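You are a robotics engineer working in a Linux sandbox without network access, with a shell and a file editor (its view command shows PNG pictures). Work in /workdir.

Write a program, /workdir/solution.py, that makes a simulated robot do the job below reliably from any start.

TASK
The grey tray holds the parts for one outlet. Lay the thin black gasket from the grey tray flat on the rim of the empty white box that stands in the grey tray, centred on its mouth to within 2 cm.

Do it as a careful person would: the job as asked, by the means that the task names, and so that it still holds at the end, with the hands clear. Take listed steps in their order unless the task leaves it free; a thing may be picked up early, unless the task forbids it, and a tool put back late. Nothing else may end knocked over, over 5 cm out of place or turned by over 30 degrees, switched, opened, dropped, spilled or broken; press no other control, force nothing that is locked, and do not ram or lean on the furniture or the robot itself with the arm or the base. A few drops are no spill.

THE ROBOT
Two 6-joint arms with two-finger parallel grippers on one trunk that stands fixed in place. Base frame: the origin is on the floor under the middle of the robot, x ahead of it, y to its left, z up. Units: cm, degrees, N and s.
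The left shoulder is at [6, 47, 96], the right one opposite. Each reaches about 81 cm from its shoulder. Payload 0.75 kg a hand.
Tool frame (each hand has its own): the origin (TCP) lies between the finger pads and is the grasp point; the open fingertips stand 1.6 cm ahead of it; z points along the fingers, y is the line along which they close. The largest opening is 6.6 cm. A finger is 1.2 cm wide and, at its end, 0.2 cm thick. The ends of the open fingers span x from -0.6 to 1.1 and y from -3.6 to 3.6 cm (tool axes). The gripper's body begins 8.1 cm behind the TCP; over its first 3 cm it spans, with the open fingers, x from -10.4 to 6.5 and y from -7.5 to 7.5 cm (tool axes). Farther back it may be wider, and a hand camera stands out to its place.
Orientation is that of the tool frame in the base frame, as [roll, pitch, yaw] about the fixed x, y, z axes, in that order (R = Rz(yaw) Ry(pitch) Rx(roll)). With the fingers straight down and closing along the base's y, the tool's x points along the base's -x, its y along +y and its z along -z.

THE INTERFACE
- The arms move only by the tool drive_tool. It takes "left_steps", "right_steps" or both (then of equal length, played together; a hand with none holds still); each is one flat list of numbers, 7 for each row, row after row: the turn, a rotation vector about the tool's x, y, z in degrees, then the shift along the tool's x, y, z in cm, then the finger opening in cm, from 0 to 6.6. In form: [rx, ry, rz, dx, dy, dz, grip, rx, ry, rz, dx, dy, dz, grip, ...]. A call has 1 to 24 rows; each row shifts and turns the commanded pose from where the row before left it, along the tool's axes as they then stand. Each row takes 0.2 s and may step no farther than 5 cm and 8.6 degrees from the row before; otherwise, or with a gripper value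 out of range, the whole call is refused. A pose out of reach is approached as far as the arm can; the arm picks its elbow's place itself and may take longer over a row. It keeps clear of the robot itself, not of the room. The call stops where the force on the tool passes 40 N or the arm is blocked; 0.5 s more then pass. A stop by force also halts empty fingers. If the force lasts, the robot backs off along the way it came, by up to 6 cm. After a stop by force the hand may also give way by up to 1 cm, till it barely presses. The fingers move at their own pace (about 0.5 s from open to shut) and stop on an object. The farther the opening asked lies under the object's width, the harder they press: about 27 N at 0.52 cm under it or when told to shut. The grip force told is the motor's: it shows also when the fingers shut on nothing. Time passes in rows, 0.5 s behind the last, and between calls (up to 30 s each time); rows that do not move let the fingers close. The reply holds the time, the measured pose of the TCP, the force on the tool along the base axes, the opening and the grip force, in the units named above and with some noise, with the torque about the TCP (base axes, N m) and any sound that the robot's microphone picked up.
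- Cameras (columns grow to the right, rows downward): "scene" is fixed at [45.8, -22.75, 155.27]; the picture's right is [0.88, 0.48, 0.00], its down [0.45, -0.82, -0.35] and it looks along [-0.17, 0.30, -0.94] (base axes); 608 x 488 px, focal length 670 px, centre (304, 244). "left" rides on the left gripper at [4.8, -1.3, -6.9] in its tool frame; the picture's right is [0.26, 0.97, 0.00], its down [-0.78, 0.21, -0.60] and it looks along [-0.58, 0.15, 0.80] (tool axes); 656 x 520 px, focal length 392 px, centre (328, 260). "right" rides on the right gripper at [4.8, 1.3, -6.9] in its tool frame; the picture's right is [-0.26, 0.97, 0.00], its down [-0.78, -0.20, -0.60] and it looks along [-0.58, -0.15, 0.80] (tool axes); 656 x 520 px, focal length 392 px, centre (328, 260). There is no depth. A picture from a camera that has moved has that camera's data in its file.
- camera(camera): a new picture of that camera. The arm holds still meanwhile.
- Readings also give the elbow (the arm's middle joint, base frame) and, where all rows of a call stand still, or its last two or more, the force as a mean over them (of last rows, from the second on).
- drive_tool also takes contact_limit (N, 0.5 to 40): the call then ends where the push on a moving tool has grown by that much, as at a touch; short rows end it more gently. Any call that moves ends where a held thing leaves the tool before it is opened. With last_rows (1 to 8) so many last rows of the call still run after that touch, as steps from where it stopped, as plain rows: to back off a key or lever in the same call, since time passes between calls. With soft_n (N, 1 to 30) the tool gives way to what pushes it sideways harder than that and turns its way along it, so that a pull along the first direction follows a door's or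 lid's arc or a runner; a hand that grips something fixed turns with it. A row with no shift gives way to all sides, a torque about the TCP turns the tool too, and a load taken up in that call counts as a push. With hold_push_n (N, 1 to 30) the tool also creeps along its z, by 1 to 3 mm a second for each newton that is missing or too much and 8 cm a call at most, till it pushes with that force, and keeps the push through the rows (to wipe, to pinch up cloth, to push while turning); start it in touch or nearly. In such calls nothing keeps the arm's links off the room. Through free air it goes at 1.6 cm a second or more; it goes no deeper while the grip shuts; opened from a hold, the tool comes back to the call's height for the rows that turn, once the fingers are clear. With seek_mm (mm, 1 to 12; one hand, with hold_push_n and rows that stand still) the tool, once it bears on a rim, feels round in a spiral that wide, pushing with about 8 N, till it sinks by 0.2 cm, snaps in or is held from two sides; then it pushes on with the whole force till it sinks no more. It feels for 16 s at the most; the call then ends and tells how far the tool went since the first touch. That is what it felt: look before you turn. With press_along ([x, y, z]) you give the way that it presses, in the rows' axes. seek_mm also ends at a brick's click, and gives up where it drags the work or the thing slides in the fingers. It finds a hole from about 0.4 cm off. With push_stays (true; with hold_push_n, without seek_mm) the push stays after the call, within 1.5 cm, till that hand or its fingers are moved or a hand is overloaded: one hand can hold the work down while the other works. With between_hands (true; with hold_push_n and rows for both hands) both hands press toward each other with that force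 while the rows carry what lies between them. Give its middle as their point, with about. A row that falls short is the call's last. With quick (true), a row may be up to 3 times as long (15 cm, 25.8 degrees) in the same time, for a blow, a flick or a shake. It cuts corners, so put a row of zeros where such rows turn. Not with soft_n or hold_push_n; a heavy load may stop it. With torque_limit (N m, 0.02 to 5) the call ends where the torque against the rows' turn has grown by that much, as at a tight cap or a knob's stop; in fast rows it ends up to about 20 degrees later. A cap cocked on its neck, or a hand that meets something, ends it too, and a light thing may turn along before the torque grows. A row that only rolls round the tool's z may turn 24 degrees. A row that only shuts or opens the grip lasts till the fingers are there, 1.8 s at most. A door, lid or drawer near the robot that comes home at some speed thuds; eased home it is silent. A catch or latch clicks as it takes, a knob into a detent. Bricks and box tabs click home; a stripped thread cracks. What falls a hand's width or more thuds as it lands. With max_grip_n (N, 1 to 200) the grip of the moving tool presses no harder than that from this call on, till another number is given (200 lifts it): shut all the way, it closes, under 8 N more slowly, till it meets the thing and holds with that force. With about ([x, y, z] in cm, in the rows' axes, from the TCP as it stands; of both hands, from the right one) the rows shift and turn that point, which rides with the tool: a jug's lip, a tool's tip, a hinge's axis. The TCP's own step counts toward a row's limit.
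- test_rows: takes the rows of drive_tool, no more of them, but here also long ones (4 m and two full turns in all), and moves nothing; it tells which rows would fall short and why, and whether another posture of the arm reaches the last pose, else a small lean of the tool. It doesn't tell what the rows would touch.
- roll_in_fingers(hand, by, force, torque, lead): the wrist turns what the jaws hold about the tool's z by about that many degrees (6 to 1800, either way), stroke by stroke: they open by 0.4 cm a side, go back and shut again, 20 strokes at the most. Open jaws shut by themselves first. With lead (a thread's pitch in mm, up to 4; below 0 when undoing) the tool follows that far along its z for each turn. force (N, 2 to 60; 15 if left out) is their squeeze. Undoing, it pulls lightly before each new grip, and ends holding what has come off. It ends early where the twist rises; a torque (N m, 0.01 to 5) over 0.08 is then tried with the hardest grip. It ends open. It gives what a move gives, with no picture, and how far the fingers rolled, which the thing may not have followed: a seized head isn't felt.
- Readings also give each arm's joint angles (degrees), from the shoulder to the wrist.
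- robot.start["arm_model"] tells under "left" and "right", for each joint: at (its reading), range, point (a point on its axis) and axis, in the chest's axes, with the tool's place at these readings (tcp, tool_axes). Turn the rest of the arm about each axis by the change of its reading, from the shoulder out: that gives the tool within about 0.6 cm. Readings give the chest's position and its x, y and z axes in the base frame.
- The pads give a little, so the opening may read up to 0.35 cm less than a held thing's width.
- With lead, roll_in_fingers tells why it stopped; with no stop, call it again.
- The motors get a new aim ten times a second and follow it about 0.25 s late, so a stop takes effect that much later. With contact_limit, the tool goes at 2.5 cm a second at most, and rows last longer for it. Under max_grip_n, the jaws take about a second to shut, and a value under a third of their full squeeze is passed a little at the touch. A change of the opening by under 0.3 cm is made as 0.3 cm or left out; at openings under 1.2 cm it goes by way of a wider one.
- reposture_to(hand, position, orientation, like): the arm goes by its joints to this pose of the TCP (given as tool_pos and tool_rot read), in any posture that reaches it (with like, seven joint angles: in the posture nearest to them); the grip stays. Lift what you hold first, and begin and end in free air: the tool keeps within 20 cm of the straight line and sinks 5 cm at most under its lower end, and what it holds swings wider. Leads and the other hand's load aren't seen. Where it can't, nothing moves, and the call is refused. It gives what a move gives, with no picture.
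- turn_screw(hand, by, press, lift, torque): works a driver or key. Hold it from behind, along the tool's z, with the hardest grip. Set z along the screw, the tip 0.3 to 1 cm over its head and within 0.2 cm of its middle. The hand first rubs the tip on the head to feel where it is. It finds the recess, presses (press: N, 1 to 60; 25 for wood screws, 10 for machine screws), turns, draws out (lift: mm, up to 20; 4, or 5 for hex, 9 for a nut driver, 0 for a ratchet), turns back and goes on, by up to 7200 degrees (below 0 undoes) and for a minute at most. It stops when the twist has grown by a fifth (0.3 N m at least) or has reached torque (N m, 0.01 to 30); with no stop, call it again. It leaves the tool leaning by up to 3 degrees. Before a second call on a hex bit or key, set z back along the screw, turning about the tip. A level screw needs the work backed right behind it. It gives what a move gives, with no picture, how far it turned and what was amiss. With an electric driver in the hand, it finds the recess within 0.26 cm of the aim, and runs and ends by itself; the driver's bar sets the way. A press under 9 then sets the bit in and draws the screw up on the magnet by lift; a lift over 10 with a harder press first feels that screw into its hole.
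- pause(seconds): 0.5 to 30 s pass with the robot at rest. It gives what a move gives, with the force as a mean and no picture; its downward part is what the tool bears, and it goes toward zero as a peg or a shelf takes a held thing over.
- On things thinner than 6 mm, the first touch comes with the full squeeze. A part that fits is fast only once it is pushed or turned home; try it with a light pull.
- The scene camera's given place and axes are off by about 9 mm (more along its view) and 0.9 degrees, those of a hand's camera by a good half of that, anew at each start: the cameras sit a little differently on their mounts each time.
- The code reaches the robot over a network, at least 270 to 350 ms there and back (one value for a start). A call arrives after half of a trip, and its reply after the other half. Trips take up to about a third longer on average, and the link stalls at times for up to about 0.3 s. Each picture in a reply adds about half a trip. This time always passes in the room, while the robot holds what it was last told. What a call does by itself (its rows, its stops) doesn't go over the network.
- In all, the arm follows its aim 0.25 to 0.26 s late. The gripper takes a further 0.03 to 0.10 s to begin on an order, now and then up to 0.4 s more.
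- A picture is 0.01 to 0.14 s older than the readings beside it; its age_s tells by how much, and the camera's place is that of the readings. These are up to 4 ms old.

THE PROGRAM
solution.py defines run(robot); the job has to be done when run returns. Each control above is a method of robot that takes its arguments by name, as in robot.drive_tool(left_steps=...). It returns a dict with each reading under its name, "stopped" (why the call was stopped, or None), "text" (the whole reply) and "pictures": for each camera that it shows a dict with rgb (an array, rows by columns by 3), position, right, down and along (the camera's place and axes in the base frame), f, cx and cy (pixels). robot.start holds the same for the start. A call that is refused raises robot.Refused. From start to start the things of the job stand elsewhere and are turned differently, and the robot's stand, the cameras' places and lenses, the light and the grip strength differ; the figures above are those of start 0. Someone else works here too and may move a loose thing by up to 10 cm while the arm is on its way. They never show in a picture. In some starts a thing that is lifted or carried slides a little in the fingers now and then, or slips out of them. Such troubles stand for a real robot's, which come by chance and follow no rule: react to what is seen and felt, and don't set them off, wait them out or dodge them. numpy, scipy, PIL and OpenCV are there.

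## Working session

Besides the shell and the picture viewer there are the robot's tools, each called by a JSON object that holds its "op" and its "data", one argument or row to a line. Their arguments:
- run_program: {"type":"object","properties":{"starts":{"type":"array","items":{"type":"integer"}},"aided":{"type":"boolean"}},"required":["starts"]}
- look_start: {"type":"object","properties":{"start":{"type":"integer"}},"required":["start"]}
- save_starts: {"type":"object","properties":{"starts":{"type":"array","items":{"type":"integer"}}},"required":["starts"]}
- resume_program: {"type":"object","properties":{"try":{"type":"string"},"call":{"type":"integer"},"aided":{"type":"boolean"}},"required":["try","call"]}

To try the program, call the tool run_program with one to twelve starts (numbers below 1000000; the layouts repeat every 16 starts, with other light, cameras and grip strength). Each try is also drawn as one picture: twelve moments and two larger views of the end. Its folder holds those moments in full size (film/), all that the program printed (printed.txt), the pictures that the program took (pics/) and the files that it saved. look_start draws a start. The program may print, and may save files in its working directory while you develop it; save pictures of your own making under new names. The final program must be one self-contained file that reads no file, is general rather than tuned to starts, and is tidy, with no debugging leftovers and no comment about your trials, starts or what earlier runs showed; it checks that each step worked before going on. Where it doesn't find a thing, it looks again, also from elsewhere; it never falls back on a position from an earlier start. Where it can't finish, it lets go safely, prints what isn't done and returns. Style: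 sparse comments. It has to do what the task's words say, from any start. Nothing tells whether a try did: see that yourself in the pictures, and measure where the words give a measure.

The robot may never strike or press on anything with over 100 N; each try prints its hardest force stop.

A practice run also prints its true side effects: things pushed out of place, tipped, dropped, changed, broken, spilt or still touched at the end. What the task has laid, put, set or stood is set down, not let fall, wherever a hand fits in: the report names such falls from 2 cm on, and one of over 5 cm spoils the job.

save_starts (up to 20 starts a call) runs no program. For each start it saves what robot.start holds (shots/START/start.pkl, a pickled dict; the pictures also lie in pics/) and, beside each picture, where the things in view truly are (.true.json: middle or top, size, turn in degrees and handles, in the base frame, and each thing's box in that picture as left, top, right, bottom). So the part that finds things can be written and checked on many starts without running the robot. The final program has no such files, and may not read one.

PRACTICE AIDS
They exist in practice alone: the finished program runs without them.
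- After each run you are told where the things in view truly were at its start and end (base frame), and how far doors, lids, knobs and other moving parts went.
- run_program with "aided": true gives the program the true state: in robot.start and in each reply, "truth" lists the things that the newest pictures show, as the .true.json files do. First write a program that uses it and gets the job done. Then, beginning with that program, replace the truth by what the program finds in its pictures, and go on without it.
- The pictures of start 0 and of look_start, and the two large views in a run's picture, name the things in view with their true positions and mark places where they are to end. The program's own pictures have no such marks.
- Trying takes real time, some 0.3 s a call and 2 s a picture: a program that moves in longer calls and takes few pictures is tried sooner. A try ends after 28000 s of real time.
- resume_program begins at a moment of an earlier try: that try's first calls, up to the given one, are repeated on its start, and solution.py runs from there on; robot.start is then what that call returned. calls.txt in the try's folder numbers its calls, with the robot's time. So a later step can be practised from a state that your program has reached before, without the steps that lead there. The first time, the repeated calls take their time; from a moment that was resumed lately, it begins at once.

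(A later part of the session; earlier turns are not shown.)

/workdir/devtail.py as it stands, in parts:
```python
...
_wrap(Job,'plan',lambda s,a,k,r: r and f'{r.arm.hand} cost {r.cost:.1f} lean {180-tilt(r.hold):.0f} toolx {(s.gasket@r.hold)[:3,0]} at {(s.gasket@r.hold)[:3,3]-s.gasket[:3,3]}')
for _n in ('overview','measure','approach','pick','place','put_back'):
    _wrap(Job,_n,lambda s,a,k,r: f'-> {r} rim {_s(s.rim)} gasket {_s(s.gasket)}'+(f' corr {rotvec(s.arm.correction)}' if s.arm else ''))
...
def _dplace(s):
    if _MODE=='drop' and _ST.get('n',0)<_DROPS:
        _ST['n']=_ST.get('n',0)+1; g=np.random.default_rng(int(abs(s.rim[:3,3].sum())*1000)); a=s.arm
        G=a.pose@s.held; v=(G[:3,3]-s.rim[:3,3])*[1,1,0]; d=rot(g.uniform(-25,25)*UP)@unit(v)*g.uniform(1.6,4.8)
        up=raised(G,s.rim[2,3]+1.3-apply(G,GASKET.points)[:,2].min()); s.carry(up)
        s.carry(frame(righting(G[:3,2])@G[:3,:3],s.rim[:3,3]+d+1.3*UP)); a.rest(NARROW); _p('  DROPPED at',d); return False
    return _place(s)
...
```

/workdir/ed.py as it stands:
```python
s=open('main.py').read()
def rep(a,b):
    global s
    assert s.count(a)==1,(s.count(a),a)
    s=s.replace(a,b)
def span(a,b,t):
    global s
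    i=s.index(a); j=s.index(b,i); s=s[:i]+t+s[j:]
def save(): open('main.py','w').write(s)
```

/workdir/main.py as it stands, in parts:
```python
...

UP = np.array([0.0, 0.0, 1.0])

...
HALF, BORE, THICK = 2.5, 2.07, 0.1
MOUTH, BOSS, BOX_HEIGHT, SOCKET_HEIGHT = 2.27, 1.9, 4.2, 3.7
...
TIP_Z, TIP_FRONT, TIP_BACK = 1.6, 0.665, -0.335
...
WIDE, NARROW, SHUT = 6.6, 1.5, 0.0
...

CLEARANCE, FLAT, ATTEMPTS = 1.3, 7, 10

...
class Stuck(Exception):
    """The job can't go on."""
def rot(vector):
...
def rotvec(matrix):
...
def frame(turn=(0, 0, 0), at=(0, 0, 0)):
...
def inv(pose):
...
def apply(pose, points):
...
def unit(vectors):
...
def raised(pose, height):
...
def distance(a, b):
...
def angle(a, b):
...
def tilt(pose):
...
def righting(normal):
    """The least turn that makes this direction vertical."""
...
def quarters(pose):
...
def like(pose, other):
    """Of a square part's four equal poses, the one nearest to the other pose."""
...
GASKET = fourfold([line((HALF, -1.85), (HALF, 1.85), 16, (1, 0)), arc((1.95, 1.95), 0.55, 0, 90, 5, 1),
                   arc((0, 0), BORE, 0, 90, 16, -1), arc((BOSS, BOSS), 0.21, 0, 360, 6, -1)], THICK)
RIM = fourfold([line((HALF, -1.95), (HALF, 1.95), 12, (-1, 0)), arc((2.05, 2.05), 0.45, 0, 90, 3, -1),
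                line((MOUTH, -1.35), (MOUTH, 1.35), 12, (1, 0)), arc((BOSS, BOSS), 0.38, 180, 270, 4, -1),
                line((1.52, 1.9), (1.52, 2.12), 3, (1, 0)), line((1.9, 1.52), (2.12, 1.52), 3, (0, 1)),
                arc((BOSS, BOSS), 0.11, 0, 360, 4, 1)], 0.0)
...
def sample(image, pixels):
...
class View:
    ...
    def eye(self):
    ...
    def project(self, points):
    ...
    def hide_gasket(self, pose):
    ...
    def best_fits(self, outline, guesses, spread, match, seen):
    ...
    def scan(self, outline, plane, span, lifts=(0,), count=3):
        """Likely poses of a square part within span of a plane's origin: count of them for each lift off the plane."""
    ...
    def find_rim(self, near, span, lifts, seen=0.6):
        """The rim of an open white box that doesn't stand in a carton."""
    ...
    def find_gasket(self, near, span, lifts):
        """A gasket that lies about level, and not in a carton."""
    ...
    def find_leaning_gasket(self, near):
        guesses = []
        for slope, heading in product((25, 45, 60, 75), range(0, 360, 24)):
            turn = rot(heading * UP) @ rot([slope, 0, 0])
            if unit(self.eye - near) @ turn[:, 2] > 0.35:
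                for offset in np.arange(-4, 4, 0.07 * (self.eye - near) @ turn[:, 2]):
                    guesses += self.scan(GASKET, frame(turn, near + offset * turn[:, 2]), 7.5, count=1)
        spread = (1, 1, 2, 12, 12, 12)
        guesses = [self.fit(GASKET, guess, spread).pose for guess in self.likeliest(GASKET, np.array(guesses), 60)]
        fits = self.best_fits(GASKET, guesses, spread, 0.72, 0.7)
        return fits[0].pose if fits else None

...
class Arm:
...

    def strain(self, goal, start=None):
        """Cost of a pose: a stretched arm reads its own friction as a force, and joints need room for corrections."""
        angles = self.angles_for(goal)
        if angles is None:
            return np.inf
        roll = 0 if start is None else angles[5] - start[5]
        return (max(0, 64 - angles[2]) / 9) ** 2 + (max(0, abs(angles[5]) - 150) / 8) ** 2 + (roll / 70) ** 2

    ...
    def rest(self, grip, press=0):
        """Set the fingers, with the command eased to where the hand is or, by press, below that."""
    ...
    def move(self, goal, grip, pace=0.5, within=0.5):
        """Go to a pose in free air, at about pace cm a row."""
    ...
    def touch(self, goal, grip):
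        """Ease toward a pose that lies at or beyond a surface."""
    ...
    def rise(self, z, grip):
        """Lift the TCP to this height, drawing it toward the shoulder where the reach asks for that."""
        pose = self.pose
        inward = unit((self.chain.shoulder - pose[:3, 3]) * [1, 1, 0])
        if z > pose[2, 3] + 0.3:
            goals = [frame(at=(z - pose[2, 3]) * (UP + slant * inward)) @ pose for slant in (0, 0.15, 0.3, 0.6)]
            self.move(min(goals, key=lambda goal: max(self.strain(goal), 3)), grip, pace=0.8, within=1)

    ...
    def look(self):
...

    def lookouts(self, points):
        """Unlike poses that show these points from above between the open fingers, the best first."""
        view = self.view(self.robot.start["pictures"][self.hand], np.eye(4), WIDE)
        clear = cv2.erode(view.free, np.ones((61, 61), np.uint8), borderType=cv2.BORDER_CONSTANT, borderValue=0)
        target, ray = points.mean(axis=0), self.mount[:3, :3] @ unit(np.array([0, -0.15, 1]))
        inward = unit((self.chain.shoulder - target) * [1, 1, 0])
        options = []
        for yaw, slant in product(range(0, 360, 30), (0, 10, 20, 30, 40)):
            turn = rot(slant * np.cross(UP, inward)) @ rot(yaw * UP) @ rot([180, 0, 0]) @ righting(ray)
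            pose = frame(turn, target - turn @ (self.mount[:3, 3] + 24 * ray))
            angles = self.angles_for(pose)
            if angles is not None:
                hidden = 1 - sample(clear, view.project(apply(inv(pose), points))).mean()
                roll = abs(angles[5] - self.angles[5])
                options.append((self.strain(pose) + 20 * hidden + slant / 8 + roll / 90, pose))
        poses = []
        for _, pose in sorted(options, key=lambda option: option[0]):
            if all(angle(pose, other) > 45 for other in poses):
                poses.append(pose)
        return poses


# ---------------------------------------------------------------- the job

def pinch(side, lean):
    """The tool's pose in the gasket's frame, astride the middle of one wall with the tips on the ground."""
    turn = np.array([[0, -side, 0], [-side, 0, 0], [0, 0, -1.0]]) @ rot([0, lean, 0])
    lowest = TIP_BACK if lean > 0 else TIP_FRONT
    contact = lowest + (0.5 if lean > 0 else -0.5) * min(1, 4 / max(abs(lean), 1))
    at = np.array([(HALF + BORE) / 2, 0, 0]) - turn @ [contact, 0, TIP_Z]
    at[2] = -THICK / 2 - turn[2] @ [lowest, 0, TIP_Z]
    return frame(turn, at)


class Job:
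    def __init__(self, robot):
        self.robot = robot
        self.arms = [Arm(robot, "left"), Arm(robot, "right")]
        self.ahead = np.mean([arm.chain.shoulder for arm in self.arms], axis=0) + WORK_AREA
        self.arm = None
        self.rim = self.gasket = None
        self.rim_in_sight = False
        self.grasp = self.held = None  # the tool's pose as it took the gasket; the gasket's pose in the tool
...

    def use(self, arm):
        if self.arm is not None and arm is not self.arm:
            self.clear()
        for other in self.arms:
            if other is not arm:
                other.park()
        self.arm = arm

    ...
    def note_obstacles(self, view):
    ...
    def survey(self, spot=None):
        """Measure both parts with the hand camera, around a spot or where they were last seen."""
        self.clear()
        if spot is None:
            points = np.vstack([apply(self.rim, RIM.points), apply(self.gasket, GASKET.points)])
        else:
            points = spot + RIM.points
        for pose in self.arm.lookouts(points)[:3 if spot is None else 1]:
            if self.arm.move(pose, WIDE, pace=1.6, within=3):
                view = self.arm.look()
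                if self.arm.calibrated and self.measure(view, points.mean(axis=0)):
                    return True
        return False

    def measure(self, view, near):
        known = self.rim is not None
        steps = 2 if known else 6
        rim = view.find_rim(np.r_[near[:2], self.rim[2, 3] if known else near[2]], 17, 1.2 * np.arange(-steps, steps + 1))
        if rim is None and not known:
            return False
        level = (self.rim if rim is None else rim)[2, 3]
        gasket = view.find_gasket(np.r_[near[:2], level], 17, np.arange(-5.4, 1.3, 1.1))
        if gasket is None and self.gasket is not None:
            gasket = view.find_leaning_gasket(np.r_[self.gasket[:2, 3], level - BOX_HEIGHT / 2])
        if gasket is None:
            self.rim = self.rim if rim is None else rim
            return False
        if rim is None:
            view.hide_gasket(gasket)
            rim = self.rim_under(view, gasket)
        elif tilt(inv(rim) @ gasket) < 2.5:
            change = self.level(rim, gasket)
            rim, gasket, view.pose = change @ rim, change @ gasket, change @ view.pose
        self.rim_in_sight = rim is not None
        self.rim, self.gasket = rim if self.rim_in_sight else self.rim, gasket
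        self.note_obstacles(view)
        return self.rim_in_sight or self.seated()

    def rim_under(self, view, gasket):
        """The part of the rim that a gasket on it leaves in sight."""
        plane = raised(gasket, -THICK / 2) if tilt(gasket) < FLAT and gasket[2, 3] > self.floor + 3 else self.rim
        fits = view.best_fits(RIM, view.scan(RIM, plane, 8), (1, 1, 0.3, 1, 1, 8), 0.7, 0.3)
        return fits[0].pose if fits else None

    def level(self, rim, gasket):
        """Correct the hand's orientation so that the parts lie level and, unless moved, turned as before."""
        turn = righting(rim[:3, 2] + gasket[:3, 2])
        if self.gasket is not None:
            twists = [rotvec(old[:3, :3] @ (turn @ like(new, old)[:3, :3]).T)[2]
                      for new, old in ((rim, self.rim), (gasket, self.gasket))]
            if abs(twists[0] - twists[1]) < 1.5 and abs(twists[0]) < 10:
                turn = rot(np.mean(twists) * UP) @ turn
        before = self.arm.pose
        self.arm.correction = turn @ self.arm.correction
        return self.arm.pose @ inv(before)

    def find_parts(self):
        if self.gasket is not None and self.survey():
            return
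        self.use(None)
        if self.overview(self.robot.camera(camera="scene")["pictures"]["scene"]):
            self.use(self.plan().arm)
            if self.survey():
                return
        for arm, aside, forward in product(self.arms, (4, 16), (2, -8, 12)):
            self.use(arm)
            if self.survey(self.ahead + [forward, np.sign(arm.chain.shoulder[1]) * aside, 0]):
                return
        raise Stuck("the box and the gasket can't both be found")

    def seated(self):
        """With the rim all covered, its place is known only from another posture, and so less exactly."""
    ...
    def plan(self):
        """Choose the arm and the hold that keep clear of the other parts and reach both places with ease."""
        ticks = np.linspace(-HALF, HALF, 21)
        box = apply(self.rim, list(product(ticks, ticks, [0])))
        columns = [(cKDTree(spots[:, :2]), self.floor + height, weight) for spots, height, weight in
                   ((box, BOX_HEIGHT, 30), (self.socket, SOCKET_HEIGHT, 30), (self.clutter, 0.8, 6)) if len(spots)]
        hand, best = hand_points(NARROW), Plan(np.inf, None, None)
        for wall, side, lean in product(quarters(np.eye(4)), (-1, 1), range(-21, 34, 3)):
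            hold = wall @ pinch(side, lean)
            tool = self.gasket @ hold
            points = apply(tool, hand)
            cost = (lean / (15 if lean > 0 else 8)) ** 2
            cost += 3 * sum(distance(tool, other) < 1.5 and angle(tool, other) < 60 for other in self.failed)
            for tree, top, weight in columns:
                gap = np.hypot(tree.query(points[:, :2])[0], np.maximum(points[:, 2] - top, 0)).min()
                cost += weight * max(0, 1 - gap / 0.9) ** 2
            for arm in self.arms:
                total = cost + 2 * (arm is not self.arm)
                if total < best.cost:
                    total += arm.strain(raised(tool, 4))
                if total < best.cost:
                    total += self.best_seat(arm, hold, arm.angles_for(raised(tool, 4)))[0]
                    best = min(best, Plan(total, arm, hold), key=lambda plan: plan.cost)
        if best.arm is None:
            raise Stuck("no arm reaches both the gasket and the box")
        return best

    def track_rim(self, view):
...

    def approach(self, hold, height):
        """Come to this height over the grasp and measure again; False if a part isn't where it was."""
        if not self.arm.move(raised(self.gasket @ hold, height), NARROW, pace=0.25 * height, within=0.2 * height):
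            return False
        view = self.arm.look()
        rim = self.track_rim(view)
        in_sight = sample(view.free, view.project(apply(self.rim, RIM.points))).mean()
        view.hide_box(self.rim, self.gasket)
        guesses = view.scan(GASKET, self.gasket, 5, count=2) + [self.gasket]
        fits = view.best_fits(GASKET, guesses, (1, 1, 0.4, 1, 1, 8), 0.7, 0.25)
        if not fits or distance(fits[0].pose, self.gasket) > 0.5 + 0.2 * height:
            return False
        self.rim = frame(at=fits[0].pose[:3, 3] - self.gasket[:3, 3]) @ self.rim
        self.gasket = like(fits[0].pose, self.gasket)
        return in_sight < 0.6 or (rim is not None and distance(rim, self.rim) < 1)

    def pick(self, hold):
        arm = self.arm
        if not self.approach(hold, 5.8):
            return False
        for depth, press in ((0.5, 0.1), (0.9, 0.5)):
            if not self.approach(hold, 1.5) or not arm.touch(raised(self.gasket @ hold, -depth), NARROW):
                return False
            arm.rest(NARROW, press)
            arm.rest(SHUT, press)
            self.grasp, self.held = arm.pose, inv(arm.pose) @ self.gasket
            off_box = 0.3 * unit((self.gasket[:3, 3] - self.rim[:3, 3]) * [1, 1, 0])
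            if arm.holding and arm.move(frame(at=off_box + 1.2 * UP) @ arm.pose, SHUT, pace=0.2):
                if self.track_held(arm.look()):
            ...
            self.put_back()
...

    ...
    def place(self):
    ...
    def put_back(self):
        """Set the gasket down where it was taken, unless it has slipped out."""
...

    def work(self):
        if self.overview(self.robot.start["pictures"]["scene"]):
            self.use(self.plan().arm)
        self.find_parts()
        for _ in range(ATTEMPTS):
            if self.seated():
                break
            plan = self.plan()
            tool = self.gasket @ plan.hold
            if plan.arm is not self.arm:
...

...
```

View /workdir/pics/m.png

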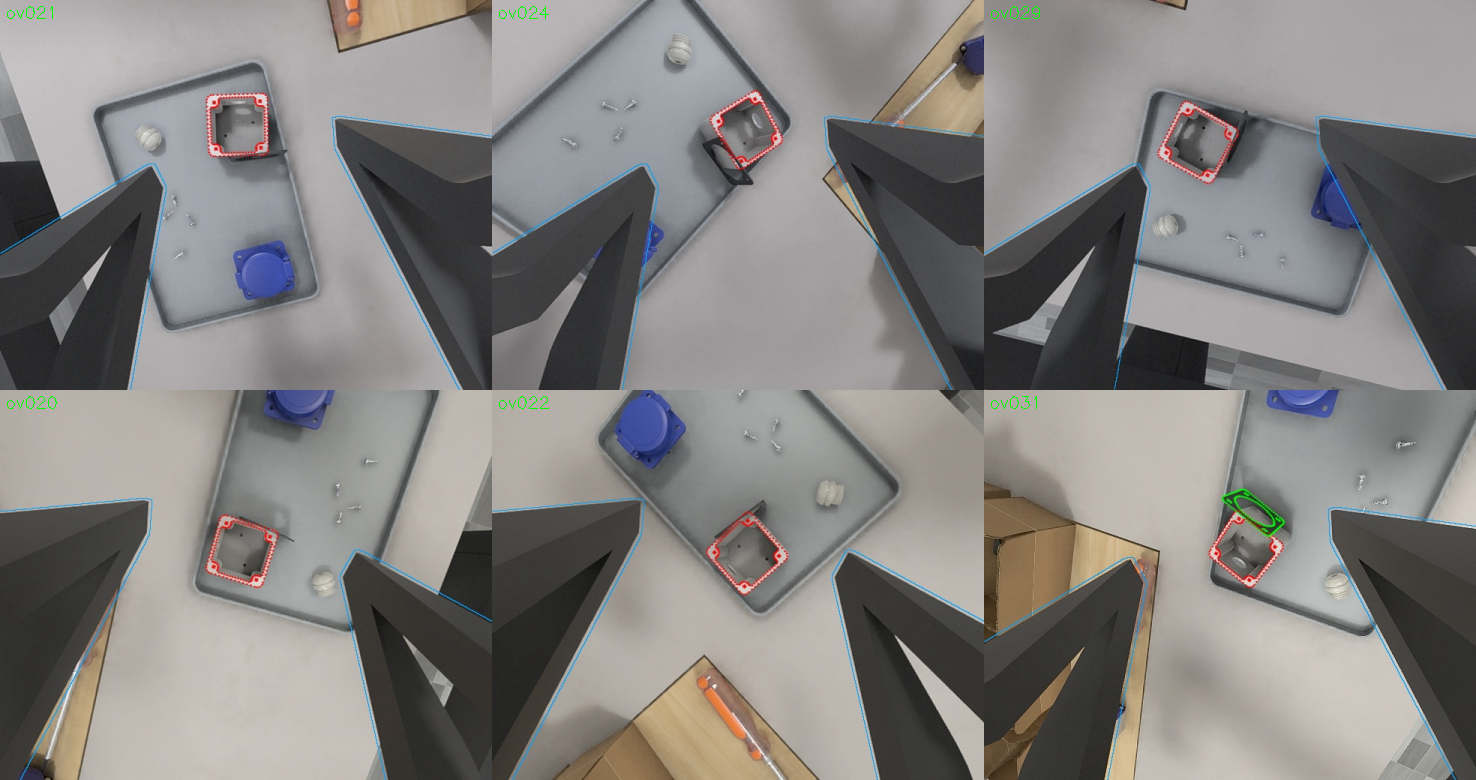

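```bash
cd /workdir && python3 - <<'E'
from ed import *
rep("product((25, 45, 60, 75), range(0, 360, 24))","product((28, 48, 66, 83), range(0, 360, 20))")
span("    def lookouts(","# ---------------------------------------------------------------- the job",'''    def lookouts(self, points, side=None):
        """Unlike poses that show these points between the open fingers, from above or from a side, the best first."""
        view = self.view(self.robot.start["pictures"][self.hand], np.eye(4), WIDE)
        clear = cv2.erode(view.free, np.ones((61, 61), np.uint8), borderType=cv2.BORDER_CONSTANT, borderValue=0)
        target, ray = points.mean(axis=0), self.mount[:3, :3] @ unit(np.array([0, -0.15, 1]))
        slants = range(0, 41, 10) if side is None else (38,)
        axis = unit(np.cross(UP, self.chain.shoulder - target if side is None else side))
        options = []
        for yaw, slant in product(range(0, 360, 30), slants):
            turn = rot(slant * axis) @ rot(yaw * UP) @ rot([180, 0, 0]) @ righting(ray)
            pose = frame(turn, target - turn @ (self.mount[:3, 3] + 24 * ray))
            if tilt(pose) > 130:
                hidden = 1 - sample(clear, view.project(apply(inv(pose), points))).mean()
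                options.append((self.strain(pose, self.angles, 140) + 20 * hidden + slant / 8, pose))
        poses = []
        for cost, pose in sorted(options, key=lambda option: option[0]):
            if cost < 20 and all(angle(pose, other) > 45 for other in poses):
                poses.append(pose)
        return poses


''')
rep("def strain(self, goal, start=None):","def strain(self, goal, start=None, easy_roll=70):")
rep("(roll / 70) ** 2","(roll / easy_roll) ** 2")
span("def pinch(","class Job:",'''def tips_down(lean):
    """The tool's pose with its fingertips on the ground at the origin, closing along y."""
    turn = rot([180, 0, 0]) @ rot([0, lean, 0])
    lowest = TIP_BACK if lean > 0 else TIP_FRONT
    contact = lowest + (0.5 if lean > 0 else -0.5) * min(1, 4 / max(abs(lean), 1))
    return frame(turn, [-turn[0] @ [contact, 0, TIP_Z], 0, -turn[2] @ [lowest, 0, TIP_Z]])


def holds():
    """Poses of the tool in the gasket's frame, astride the middle of a wall."""
    for wall, yaw, lean in product(quarters(np.eye(4)), (-90, 90), range(-21, 34, 3)):
        yield wall @ frame(yaw * UP, [(HALF + BORE) / 2, 0, -THICK / 2]) @ tips_down(lean)


''')
span('''        if spot is None:
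            points = np.vstack''','''            if self.arm.move(pose, WIDE''','''        if spot is None:
            points = np.vstack([apply(self.rim, RIM.points), apply(self.gasket, GASKET.points)])
            faces = sorted((face[:3, 0] for face in quarters(self.rim)), key=lambda side: -side @ self.off_box())
            above = self.arm.lookouts(points)
            poses = above[:1] + [pose for side in faces for pose in self.arm.lookouts(points, side)[:1]] + above[1:2]
        else:
            points = spot + RIM.points
            poses = self.arm.lookouts(points)[:1]
        for pose in poses:
''')
rep('''    def use(self, arm):''','''    def off_box(self):
        return unit((self.gasket[:3, 3] - self.rim[:3, 3]) * LEVEL)

    def use(self, arm):''')
rep('''            off_box = 0.3 * unit((self.gasket[:3, 3] - self.rim[:3, 3]) * [1, 1, 0])
''','')
rep("frame(at=off_box + 1.2 * UP)","frame(at=0.3 * self.off_box() + 1.2 * UP)")
import ed
ed.s=ed.s.replace("* [1, 1, 0]","* LEVEL")
rep("UP = np.array([0.0, 0.0, 1.0])","UP, LEVEL = np.array([0.0, 0.0, 1.0]), np.array([1.0, 1.0, 0.0])")
span("    def measure(","    def find_parts(",'''    def measure(self, view, near):
        steps, level = (6, near[2]) if self.rim is None else (2, self.rim[2, 3])
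        rim = view.find_rim(np.r_[near[:2], level], 17, 1.2 * np.arange(-steps, steps + 1))
        if rim is not None:
            rim = self.correct(view, righting(rim[:3, 2])) @ rim
            level = rim[2, 3]
        elif self.rim is None:
            return False
        gasket = view.find_gasket(np.r_[near[:2], level], 17, np.arange(-5.3, 1.3, 1.08))
        if gasket is None and self.gasket is not None:
            gasket = view.find_leaning_gasket(np.r_[self.gasket[:2, 3], level - BOX_HEIGHT / 2])
        if gasket is None:
            self.rim = self.rim if rim is None else rim
            return False
        if rim is None:
            rim = self.rim_past(view, gasket)
        elif tilt(gasket) < 3.5:
            change = self.correct(view, self.twist(rim, gasket) @ righting(rim[:3, 2] + gasket[:3, 2]))
            rim, gasket = change @ rim, change @ gasket
        self.rim_in_sight = rim is not None
        self.rim, self.gasket = rim if self.rim_in_sight else self.rim, gasket
        self.note_obstacles(view)
        return self.rim_in_sight or self.seated()

    def correct(self, view, turn):
        """Turn the hand's believed pose, and the view with it, about the TCP."""
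        before = self.arm.pose
        self.arm.correction = turn @ self.arm.correction
        change = self.arm.pose @ inv(before)
        view.pose = change @ view.pose
        return change

    def twist(self, rim, gasket):
        """The turn about the vertical that brings both parts back to how they were seen before, if there is one."""
        if self.gasket is None:
            return np.eye(3)
        pairs = (rim, self.rim), (gasket, self.gasket)
        first, second = (rotvec(old[:3, :3] @ like(new, old)[:3, :3].T)[2] for new, old in pairs)
        return rot((first + second) / 2 * UP) if abs(first - second) < 1.5 and abs(first) < 10 else np.eye(3)

    def rim_past(self, view, gasket):
        """The rim, from the part of it that the gasket leaves in sight."""
        view.hide_gasket(gasket)
        if tilt(gasket) > FLAT or gasket[2, 3] < self.rim[2, 3] - 1.5:
            return view.find_rim(self.rim[:3, 3], 9, (-1.2, 0, 1.2), seen=0.3)
        guesses = view.scan(RIM, raised(gasket, -THICK / 2), 8)
        fits = view.best_fits(RIM, guesses, (1, 1, 0.1, 0.5, 0.5, 8), 0.7, 0.3)
        return fits[0].pose if fits else None

''')
span("        for wall, side, lean in product(quarters","            cost += 3 * sum",'''        headroom = self.floor - 0.5 + np.minimum(0.4 * (TIP_Z - hand[:, 2]), 2.9)
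        for hold in holds():
            tool, lean = self.gasket @ hold, np.degrees(np.arcsin(hold[2, 0]))
            points = apply(tool, hand)
            if tilt(tool) < 140 or (points[:, 2] < headroom).any():
                continue
            cost = (lean / (15 if lean > 0 else 8)) ** 2 + (max(0, 155 - tilt(tool)) / 5) ** 2
''')
span("    def approach(","        view = self.arm.look()\n        rim = self.track_rim",'''    def approach(self, goal, slack):
        """Come to a pose over the gasket and measure again; False if a part isn't within slack of where it was."""
        if not self.arm.move(goal, NARROW, pace=slack - 0.4, within=0.4 * slack):
            return False
''')
rep("> 0.5 + 0.2 * height:","> slack:")
span("        if not self.approach(hold, 5.8):","            arm.rest(NARROW, press)",'''        near = self.gasket @ raised(hold, 1.5)
        if not self.approach(raised(near, max(self.rim[2, 3] + TIP_Z + 1.8 - near[2, 3], 1.5)), 1.7):
            return False
        for depth, press in ((0.5, 0.1), (0.9, 0.5)):
            if not self.approach(self.gasket @ raised(hold, 1.5), 0.8):
                return False
            if not arm.touch(self.gasket @ raised(hold, -depth), NARROW):
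                return False
''')
rep("    def work(self):",'''    def tip_flat(self):
        """Draw the top edge of a gasket that stands on edge away from what it leans on."""
        arm, points = self.arm, apply(self.gasket, GASKET.points)
        top = points[points[:, 2] > points[:, 2].max() - 0.25].mean(axis=0) - self.rim[:3, 3]
        if np.hypot(*top[:2]) < 1.5:
            raise Stuck("the gasket stands inside the box")
        normal = self.gasket[:3, 2]
        away = unit(normal * LEVEL) * np.sign(normal @ (self.off_box() if np.hypot(*top[:2]) < 4.5 else UP))
        top[2] = max(top[2] - 0.4, 0.3)
        poses = [frame(yaw * UP, top) @ tips_down(lean) for yaw in range(0, 360, 20) for lean in (10, 25)]
        pose = min(poses, key=lambda option: arm.strain(frame(at=self.rim[:3, 3]) @ option, arm.angles, 140))
        if not arm.move(frame(at=self.rim[:3, 3] - 2 * away + 2.2 * UP) @ pose, NARROW, pace=1.2):
            return
        rim = self.track_rim(arm.look())
        if rim is not None and distance(rim, self.rim) < 2:
            self.rim = rim
            if arm.move(frame(at=rim[:3, 3] - 2 * away) @ pose, NARROW, pace=0.3, within=0.15):
                arm.touch(frame(at=rim[:3, 3] + 2.2 * away) @ pose, NARROW)

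    def attempt(self):
        if tilt(self.gasket) > STEEP:
            return self.tip_flat()
        plan = self.plan()
        if plan.arm is not self.arm:
            return self.use(plan.arm)
        tool = self.gasket @ plan.hold
        if not (self.pick(plan.hold) and self.place()):
            self.failed.append(tool)
            if self.held is not None:
                self.put_back()

    def work(self):''')
span("            plan = self.plan()\n            tool","            self.find_parts()\n        if not","            self.attempt()\n")
rep("CLEARANCE, FLAT, ATTEMPTS = 1.3, 7, 10","CLEARANCE, FLAT, STEEP, ATTEMPTS = 1.3, 7, 67, 12")
save()
E
python3 - <<'E'
import sys; sys.path.insert(0,'/workdir')
import main as m, main_v1 as o, numpy as np
H=list(m.holds())
print(max(min(np.abs(w@o.pinch(s,l)-h).max() for h in H) for w in m.quarters(np.eye(4))[:2] for s in(-1,1) for l in(-9,0,3,24)))
E
python3 t_scene.py 0 9 10 11;  (cat main.py devtail.py; echo "_MODE='drop'; _DROPS=0") > solution.py; grep -B2 DROPPED runs/007_start{18,21,24}/trace.txt | cut -c1-60; sed -n 15,19p runs/007_start18/calls.txt | cut -c1-100
```

```text
2.526587130271801e-16
0 [1, 1] [-1.13 -1.29  0.36] [-1.23 -1.28  0.26] 2.1s 0.3s r c6.1 lean15 x [-0.11 -0.96 -0.26] at [ 2.28 -0.15] [ 61. -50.] [53.  9.]
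9 [1, 1] [-0.7   1.12  0.99] [-0.68  1.25  0.89] 2.0s 0.4s l c5.0 lean21 x [-0.1  -0.93  0.36] at [-2.23  0.59] [ 57. 127.] [55. 73.]
10 [1, 1] [-0.74 -0.76 -0.92] [-0.75 -0.76 -1.02] 2.4s 0.2s r c7.6 lean24 x [0.1  0.91 0.41] at [-2.32 -0.17] [ 69. 128.] [ 45. 146.]
11 [1, 1] [-1.26 -0.7   0.1 ] [-1.38 -0.75 -0.  ] 2.4s 0.2s r c8.4 lean24 x [0.1  0.91 0.41] at [-2.32 -0.16] [ 70. 129.] [ 47. 154.]
runs/007_start18/trace.txt-#14 swing (0.0s) r t44.4 q[ 47  3
runs/007_start18/trace.txt-#15 swing (0.0s) r t47.5 q[ 47  4
runs/007_start18/trace.txt:  DROPPED at [ 1.16 -3.89  0.  ]
--
runs/007_start21/trace.txt-#14 swing (0.0s) r t48.4 q[ 45  3
runs/007_start21/trace.txt-#15 swing (0.0s) r t51.9 q[ 46  4
runs/007_start21/trace.txt:  DROPPED at [-0.06 -2.5   0.  ]
--
runs/007_start24/trace.txt-#13 swing (0.0s) l t42.9 q[ 48  4
runs/007_start24/trace.txt-#14 swing (0.0s) l t46.6 q[ 43  4
runs/007_start24/trace.txt:  DROPPED at [-0.91 -2.16  0.  ]
15 47.5 s drive_tool
16 48.9 s drive_tool
17 50.4 s drive_tool
18 53.4 s drive_tool
19 55.8 s drive_tool
```

```bash
cd /workdir && sed -i 's/g.uniform(1.6,4.8)/g.uniform(2.3,2.9)/' devtail.py && sed -i "s/'place','put_back')/'place','put_back','tip_flat')/" devtail.py && (cat main.py devtail.py; echo "_MODE='drop'; _DROPS=2") > solution.py
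cat > ev.py <<'E'
import sys,re,glob
for d in sorted(glob.glob('runs/'+sys.argv[1])):
    print('==',d); last=None; T=''
    for l in open(d+'/trace.txt'):
        l=re.sub(r' +',' ',re.sub(r" \([0-9.]*s\)|socket box |, None|['(),]",'',l.rstrip()))
        if l.startswith(' truth'): T=l.replace('truth ','').replace('gasket ','g').replace('rim ','r').replace('.0 ',' ')
        elif 'DROPPED' in l or 'STOP' in l or 'REACH' in l: print(l[:75])
        elif ' measure ' in l: print(l.split(' rim ')[0],T if T!=last else '', 'est',l.split('gasket ')[1].split(' corr')[0]); last=T
        elif re.search(r' (tip_flat|put_back) |(approach|place|pick|track_held) (-> )?False',l): print(l.split(' rim ')[0][:40])
        elif ' plan ' in l and not l.startswith('#0'): print(l.split(' toolx')[0])
E
```

```text
(no output)
```

{"op": "run_program", "data": {
  "starts": [18,21,24,19],
  "aided": true
}}

```text
start 18: the program ran to its end; ended at 192 s after 63 calls; force stops 0; side effects: none; picture: runs/008_start18/film.png
truly, at the start (base frame, cm): gasket middle [42.7, -5.6, 78.4], turned -96.0 degrees; socket box rim top [43.7, 0.8, 82.5], turned 166.0 degrees; socket lid middle [42.4, -12.8, 81.8], turned to -0.0 degrees (shut 0.0, open 115.0); lidded socket middle [42.6, -12.8, 80.1], turned -90.0 degrees; cable gland middle [35.1, 2.2, 79.2], turned 125.0 degrees; screw middle [34.3, -9.9, 78.5], turned 88.0 degrees; socket box middle [43.7, 0.8, 80.4], turned 166.0 degrees; screw middle [36.5, -6.6, 78.5], turned -2.0 degrees; grey parts tray middle [39.0, -5.6, 78.7], turned -90.0 degrees; screw middle [34.5, -5.5, 78.5], turned -87.0 degrees; screw middle [35.5, -4.3, 78.5], turned 158.0 degrees; cross-head screwdriver middle [57.0, 18.4, 79.2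], turned -96.0 degrees; gasket carton front flap middle [67.8, 12.3, 85.8], turned to 8.0 degrees (shut -90.0, open 8.0); screw middle [74.6, -20.9, 82.6], turned -90.0 degrees; screw middle [74.6, -17.1, 82.6], turned -90.0 degrees; socket lid middle [60.1, 31.2, 80.5], turned to -0.0 degrees (shut 0.0, open 115.0)
truly, at the end (base frame, cm): gasket middle [44.0, 1.6, 82.6], turned 166.0 degrees; socket box rim top [44.0, 1.3, 82.5], turned 167.0 degrees; socket box middle [44.0, 1.3, 80.4], turned 167.0 degrees; cable gland middle [35.4, 2.5, 79.2], turned 125.0 degrees; socket lid middle [42.7, -12.5, 81.8], turned to -0.0 degrees (shut 0.0, open 115.0); grey parts tray middle [39.3, -5.3, 78.7], turned -90.0 degrees; screw middle [35.8, -4.0, 78.5], turned 145.0 degrees; screw middle [36.8, -6.3, 78.5], turned 3.0 degrees; screw middle [34.8, -5.2, 78.5], turned -86.0 degrees; lidded socket middle [42.9, -12.5, 80.1], turned -90.0 degrees; screw middle [34.6, -9.6, 78.5], turned 87.0 degrees; cross-head screwdriver middle [57.0, 18.4, 79.2], turned -96.0 degrees; socket with one screw standing middle [60.0, 34.5, 80.5], turned -100.0 degrees; lidded socket middle [59.9, 32.9, 80.5], turned -105.0 degrees; gasket middle [59.9, 32.4, 80.5], turned -99.0 degrees; socket lid middle [60.1, 31.2, 80.5], turned to -0.0 degrees (shut 0.0, open 115.0)
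truly, parts that move: socket lid turns from 0 (shut) to 115 (open) degrees: -0 at the start, -0 to -0 on the way, -0 at the end; gasket carton front flap turns from -90 (shut) to 8 (open) degrees: 8 at the start, 8 to 8 on the way, 8 at the end; socket lid turns from 0 (shut) to 115 (open) degrees: -0 at the start, -0 to -0 on the way, -0 at the end; gland carton front flap turns from -90 (shut) to 11 (open) degrees: 11 at the start, 11 to 11 on the way, 11 at the end; screw carton right flap turns from -90 (shut) to 13 (open) degrees: 13 at the start, 13 to 13 on the way, 13 at the end; socket lid turns from 0 (shut) to 115 (open) degrees: -0 at the start, -0 to -0 on the way, -0 at the end; socket lid turns from 0 (shut) to 115 (open) degrees: -0 at the start, -0 to -0 on the way, -0 at the end; gasket carton right flap turns from -90 (shut) to 0 (open) degrees: 0 at the start, 0 to 0 on the way, 0 at the end
Done: the gasket lies flat on the rim of the box.

start 21: the program crashed; ended at 685 s after 135 calls; force stops 0; side effects: none; picture: runs/008_start21/film.png
truly, at the start (base frame, cm): gasket middle [42.7, -10.6, 78.4], turned -96.0 degrees; socket box rim top [43.6, -4.4, 82.5], turned 159.0 degrees; cable gland middle [35.1, -2.8, 79.2], turned 125.0 degrees; socket lid middle [42.4, -17.8, 81.8], turned to -0.0 degrees (shut 0.0, open 115.0); socket box middle [43.6, -4.4, 80.4], turned 159.0 degrees; lidded socket middle [42.6, -17.8, 80.1], turned -90.0 degrees; screw middle [35.5, -9.3, 78.5], turned 158.0 degrees; grey parts tray middle [39.0, -10.6, 78.7], turned -90.0 degrees; screw middle [36.5, -11.6, 78.5], turned -2.0 degrees; cross-head screwdriver middle [57.0, 13.4, 79.2], turned -96.0 degrees; screw middle [58.1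, 27.1, 82.4], turned 91.0 degrees; gasket carton front flap middle [67.8, 7.3, 85.8], turned to 8.0 degrees (shut -90.0, open 8.0); socket lid middle [60.1, 26.2, 80.5], turned to -0.0 degrees (shut 0.0, open 115.0); gasket middle [60.0, 27.4, 80.5], turned -99.0 degrees; lidded socket middle [59.9, 27.9, 80.5], turned -105.0 degrees; socket with one screw standing middle [60.0, 29.5, 80.5], turned -100.0 degrees
truly, at the end (base frame, cm): gasket middle [43.8, -10.3, 78.3], turned 78.0 degrees; socket box rim top [43.8, -3.9, 82.6], turned 158.0 degrees; socket lid middle [42.6, -17.4, 81.9], turned to -0.0 degrees (shut 0.0, open 115.0); lidded socket middle [42.9, -17.4, 80.3], turned -91.0 degrees; grey parts tray middle [39.5, -10.1, 78.8], turned -90.0 degrees; socket box middle [43.9, -3.9, 80.5], turned 158.0 degrees; screw middle [34.9, -10.4, 78.6], turned 115.0 degrees; screw middle [34.3, -9.6, 78.5], turned 66.0 degrees; cable gland middle [35.3, -2.3, 79.3], turned 94.0 degrees; screw middle [58.1, 27.1, 82.4], turned 91.0 degrees; cross-head screwdriver middle [57.0, 13.4, 79.2], turned -96.0 degrees; socket with one screw standing middle [60.0, 29.5, 80.5], turned -100.0 degrees; lidded socket middle [59.9, 27.9, 80.5], turned -105.0 degrees; gasket middle [60.0, 27.4, 80.5], turned -99.0 degrees; socket lid middle [60.1, 26.2, 80.5], turned to -0.0 degrees (shut 0.0, open 115.0); gasket carton right flap middle [71.5, 0.1, 85.5], turned to 0.0 degrees (shut -90.0, open 0.0)
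truly, parts that move: socket lid turns from 0 (shut) to 115 (open) degrees: -0 at the start, -0 to -0 on the way, -0 at the end; gasket carton front flap turns from -90 (shut) to 8 (open) degrees: 8 at the start, 8 to 8 on the way, 8 at the end; socket lid turns from 0 (shut) to 115 (open) degrees: -0 at the start, -0 to -0 on the way, -0 at the end; screw carton front flap turns from -90 (shut) to 5 (open) degrees: 5 at the start, 5 to 5 on the way, 5 at the end; gland carton front flap turns from -90 (shut) to 11 (open) degrees: 11 at the start, 11 to 11 on the way, 11 at the end; socket lid turns from 0 (shut) to 115 (open) degrees: -0 at the start, -0 to -0 on the way, -0 at the end; gasket carton right flap turns from -90 (shut) to 0 (open) degrees: 0 at the start, 0 to 0 on the way, 0 at the end; socket lid turns from 0 (shut) to 115 (open) degrees: -0 at the start, -0 to -0 on the way, -0 at the end
Traceback (most recent call last):
  File "solution.py", line 983, in run
    try: _run(_Proxy(robot))
         ~~~~^^^^^^^^^^^^^^^
  File "solution.py", line 920, in run
    job.work()
    ~~~~~~~~^^
  File "solution.py", line 905, in work
    self.attempt()
    ~~~~~~~~~~~~^^
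  File "solution.py", line 893, in attempt
    if not (self.pick(plan.hold) and self.place()):
            ~~~~~~~~~^^^^^^^^^^^
  File "solution.py", line 950, in f
    t=_tm.process_time(); r=o(s,*a,**k); _p(f'#{_N[0]} {n} ({_tm.process_time()-t:.1f}s)',fmt(s,a,k,r)); return r
                            ~^^^^^^^^^^
  File "solution.py", line 783, in pick
    if not self.approach(raised(near, max(self.rim[2, 3] + TIP_Z + 1.8 - near[2, 3], 1.5)), 1.7):
           ~~~~~~~~~~~~~^^^^^^^^^^^^^^^^^^^^^^^^^^^^^^^^^^^^^^^^^^^^^^^^^^^^^^^^^^^^^^^^^^^^^^^^
  File "solution.py", line 950, in f
    t=_tm.process_time(); r=o(s,*a,**k); _p(f'#{_N[0]} {n} ({_tm.process_time()-t:.1f}s)',fmt(s,a,k,r)); return r
                            ~^^^^^^^^^^
  File "solution.py", line 766, in approach
    if not self.arm.move(goal, NARROW, pace=slack - 0.4, within=0.4 * slack):
           ~~~~~~~~~~~~~^^^^^^^^^^^^^^^^^^^^^^^^^^^^^^^^^^^^^^^^^^^^^^^^^^^^
  File "solution.py", line 502, in move
    stops += not self.swing(angles, grip, pace)
                 ~~~~~~~~~~^^^^^^^^^^^^^^^^^^^^
  File "solution.py", line 950, in f
    t=_tm.process_time(); r=o(s,*a,**k); _p(f'#{_N[0]} {n} ({_tm.process_time()-t:.1f}s)',fmt(s,a,k,r)); return r
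                                                                                          ~~~^^^^^^^^^
  File "solution.py", line 954, in _sw
    return f"{s.hand[0]} t{L['time']} q{np.round(s.angles).astype(int)} dq{s.angles-a[0]} dp{s.reading[:3,3]-g[:3,3]} F{np.linalg.norm(L[s.hand+'_force']):.0f} w{s.width}"
                           ~^^^^^^^^
KeyError: 'time'

start 24: the program ran to its end; ended at 1965 s after 268 calls; force stops 0; side effects: gasket doesn't lie flat; picture: runs/008_start24/film.png
truly, at the start (base frame, cm): gasket middle [42.7, -0.6, 78.4], turned -96.0 degrees; socket box rim top [43.6, 6.2, 82.5], turned 88.0 degrees; socket lid middle [42.4, -7.8, 81.8], turned to -0.0 degrees (shut 0.0, open 115.0); cable gland middle [35.1, 7.2, 79.2], turned 125.0 degrees; socket box middle [43.6, 6.2, 80.4], turned 88.0 degrees; lidded socket middle [42.6, -7.8, 80.1], turned -90.0 degrees; screw middle [34.3, -4.9, 78.5], turned 88.0 degrees; screw middle [36.5, -1.6, 78.5], turned -2.0 degrees; screw middle [34.5, -0.5, 78.5], turned -87.0 degrees; screw middle [35.5, 0.7, 78.5], turned 158.0 degrees; grey parts tray middle [39.0, -0.6, 78.7], turned -90.0 degrees; cross-head screwdriver middle [57.0, 23.4, 79.2], turned -96.0 degrees; gasket carton front flap middle [67.8, 17.3, 85.8], turned to 8.0 degrees (shut -90.0, open 8.0); socket lid middle [60.1, 36.2, 80.5], turned to -0.0 degrees (shut 0.0, open 115.0); gasket middle [60.0, 37.4, 80.5], turned -99.0 degrees; lidded socket middle [59.9, 37.9, 80.5], turned -105.0 degrees
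truly, at the end (base frame, cm): gasket middle [44.9, 3.6, 81.0], turned -108.0 degrees; socket box rim top [43.6, 6.2, 82.5], turned 88.0 degrees; socket lid middle [42.4, -7.8, 81.8], turned to -0.0 degrees (shut 0.0, open 115.0); lidded socket middle [42.6, -7.8, 80.1], turned -90.0 degrees; screw middle [74.6, -21.6, 82.3], turned -90.0 degrees; socket lid middle [76.4, -14.0, 83.5], turned to -0.0 degrees (shut 0.0, open 115.0); gasket middle [76.5, -14.0, 82.3], turned -90.0 degrees; socket lid middle [76.4, -23.5, 83.5], turned to -0.0 degrees (shut 0.0, open 115.0); lidded socket middle [76.6, -14.0, 81.8], turned -90.0 degrees; gasket middle [76.5, -23.5, 82.3], turned -90.0 degrees; lidded socket middle [76.6, -23.5, 81.8], turned -90.0 degrees; socket with four started screws middle [76.5, -14.0, 80.1], turned -90.0 degrees; screwed socket with no gland middle [76.5, -23.5, 80.1], turned -90.0 degrees; grey parts tray middle [39.1, -0.6, 78.7], turned -90.0 degrees; socket box middle [43.6, 6.2, 80.4], turned 88.0 degrees; lidded socket middle [59.9, 37.9, 80.5], turned -105.0 degrees
truly, parts that move: socket lid turns from 0 (shut) to 115 (open) degrees: -0 at the start, -0 to -0 on the way, -0 at the end; gasket carton front flap turns from -90 (shut) to 8 (open) degrees: 8 at the start, 8 to 8 on the way, 8 at the end; socket lid turns from 0 (shut) to 115 (open) degrees: -0 at the start, -0 to -0 on the way, -0 at the end; socket lid turns from 0 (shut) to 115 (open) degrees: -0 at the start, -0 to -0 on the way, -0 at the end; gasket carton right flap turns from -90 (shut) to 0 (open) degrees: 0 at the start, 0 to 0 on the way, 0 at the end; socket box carton front flap turns from -90 (shut) to 58 (open) degrees: 58.5 at the start, 58.5 to 58.5 on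 the way, 58.5 at the end; socket lid turns from 0 (shut) to 115 (open) degrees: -0 at the start, -0 to -0 on the way, -0 at the end; socket lid turns from 0 (shut) to 115 (open) degrees: -0 at the start, -0 to -0 on the way, -0 at the end
Not done: the gasket isn't laid on the box, as the box and the gasket can't both be found.

start 19: the program ran to its end; ended at 179 s after 50 calls; force stops 0; side effects: gasket doesn't lie flat; picture: runs/008_start19/film.png
truly, at the start (base frame, cm): gasket middle [47.7, -5.6, 78.4], turned -96.0 degrees; socket box rim top [46.0, 0.7, 82.5], turned -102.0 degrees; cable gland middle [40.1, 2.2, 79.2], turned 125.0 degrees; socket box middle [46.0, 0.7, 80.4], turned -102.0 degrees; socket lid middle [47.4, -12.8, 81.8], turned to -0.0 degrees (shut 0.0, open 115.0); screw middle [39.3, -9.9, 78.5], turned 88.0 degrees; lidded socket middle [47.6, -12.8, 80.1], turned -90.0 degrees; screw middle [39.5, -5.5, 78.5], turned -87.0 degrees; screw middle [40.5, -4.3, 78.5], turned 158.0 degrees; screw middle [41.5, -6.6, 78.5], turned -2.0 degrees; grey parts tray middle [44.0, -5.6, 78.7], turned -90.0 degrees; cross-head screwdriver middle [62.0, 18.4, 79.2], turned -96.0 degrees; gasket carton front flap middle [72.8, 12.3, 85.8], turned to 8.0 degrees (shut -90.0, open 8.0); socket lid middle [65.1, 31.2, 80.5], turned to -0.0 degrees (shut 0.0, open 115.0)
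truly, at the end (base frame, cm): gasket middle [47.6, -1.5, 81.2], turned 77.0 degrees; socket box rim top [46.2, 0.9, 82.5], turned -102.0 degrees; socket box middle [46.2, 0.9, 80.4], turned -102.0 degrees; socket lid middle [47.6, -12.6, 81.8], turned to -0.0 degrees (shut 0.0, open 115.0); grey parts tray middle [44.2, -5.4, 78.7], turned -90.0 degrees; screw middle [40.6, -4.2, 78.5], turned 139.0 degrees; lidded socket middle [47.8, -12.6, 80.1], turned -90.0 degrees; screw middle [41.6, -6.4, 78.5], turned 4.0 degrees; cable gland middle [40.3, 2.4, 79.2], turned 125.0 degrees; screw middle [39.7, -5.4, 78.5], turned -86.0 degrees; screw middle [39.5, -9.7, 78.5], turned 87.0 degrees; cross-head screwdriver middle [62.0, 18.4, 79.2], turned -96.0 degrees; socket with one screw standing middle [65.0, 34.5, 80.5], turned -100.0 degrees; lidded socket middle [64.9, 32.9, 80.5], turned -105.0 degrees; gasket middle [65.0, 32.4, 80.5], turned -99.0 degrees; socket lid middle [65.1, 31.2, 80.5], turned to -0.0 degrees (shut 0.0, open 115.0)
truly, parts that move: socket lid turns from 0 (shut) to 115 (open) degrees: -0 at the start, -0 to -0 on the way, -0 at the end; gasket carton front flap turns from -90 (shut) to 8 (open) degrees: 8 at the start, 8 to 8 on the way, 8 at the end; socket lid turns from 0 (shut) to 115 (open) degrees: -0 at the start, -0 to -0 on the way, -0 at the end; screw carton front flap turns from -90 (shut) to 5 (open) degrees: 5 at the start, 5 to 5 on the way, 5 at the end; socket lid turns from 0 (shut) to 115 (open) degrees: -0 at the start, -0 to -0 on the way, -0 at the end; gasket carton right flap turns from -90 (shut) to 0 (open) degrees: 0 at the start, 0 to 0 on the way, 0 at the end; socket lid turns from 0 (shut) to 115 (open)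 degrees: -0 at the start, -0 to -0 on the way, -0 at the end; socket lid turns from 0 (shut) to 115 (open) degrees: -0 at the start, -0 to -0 on the way, -0 at the end
Not done: the gasket isn't laid on the box, as no arm reaches both the gasket and the box.
```

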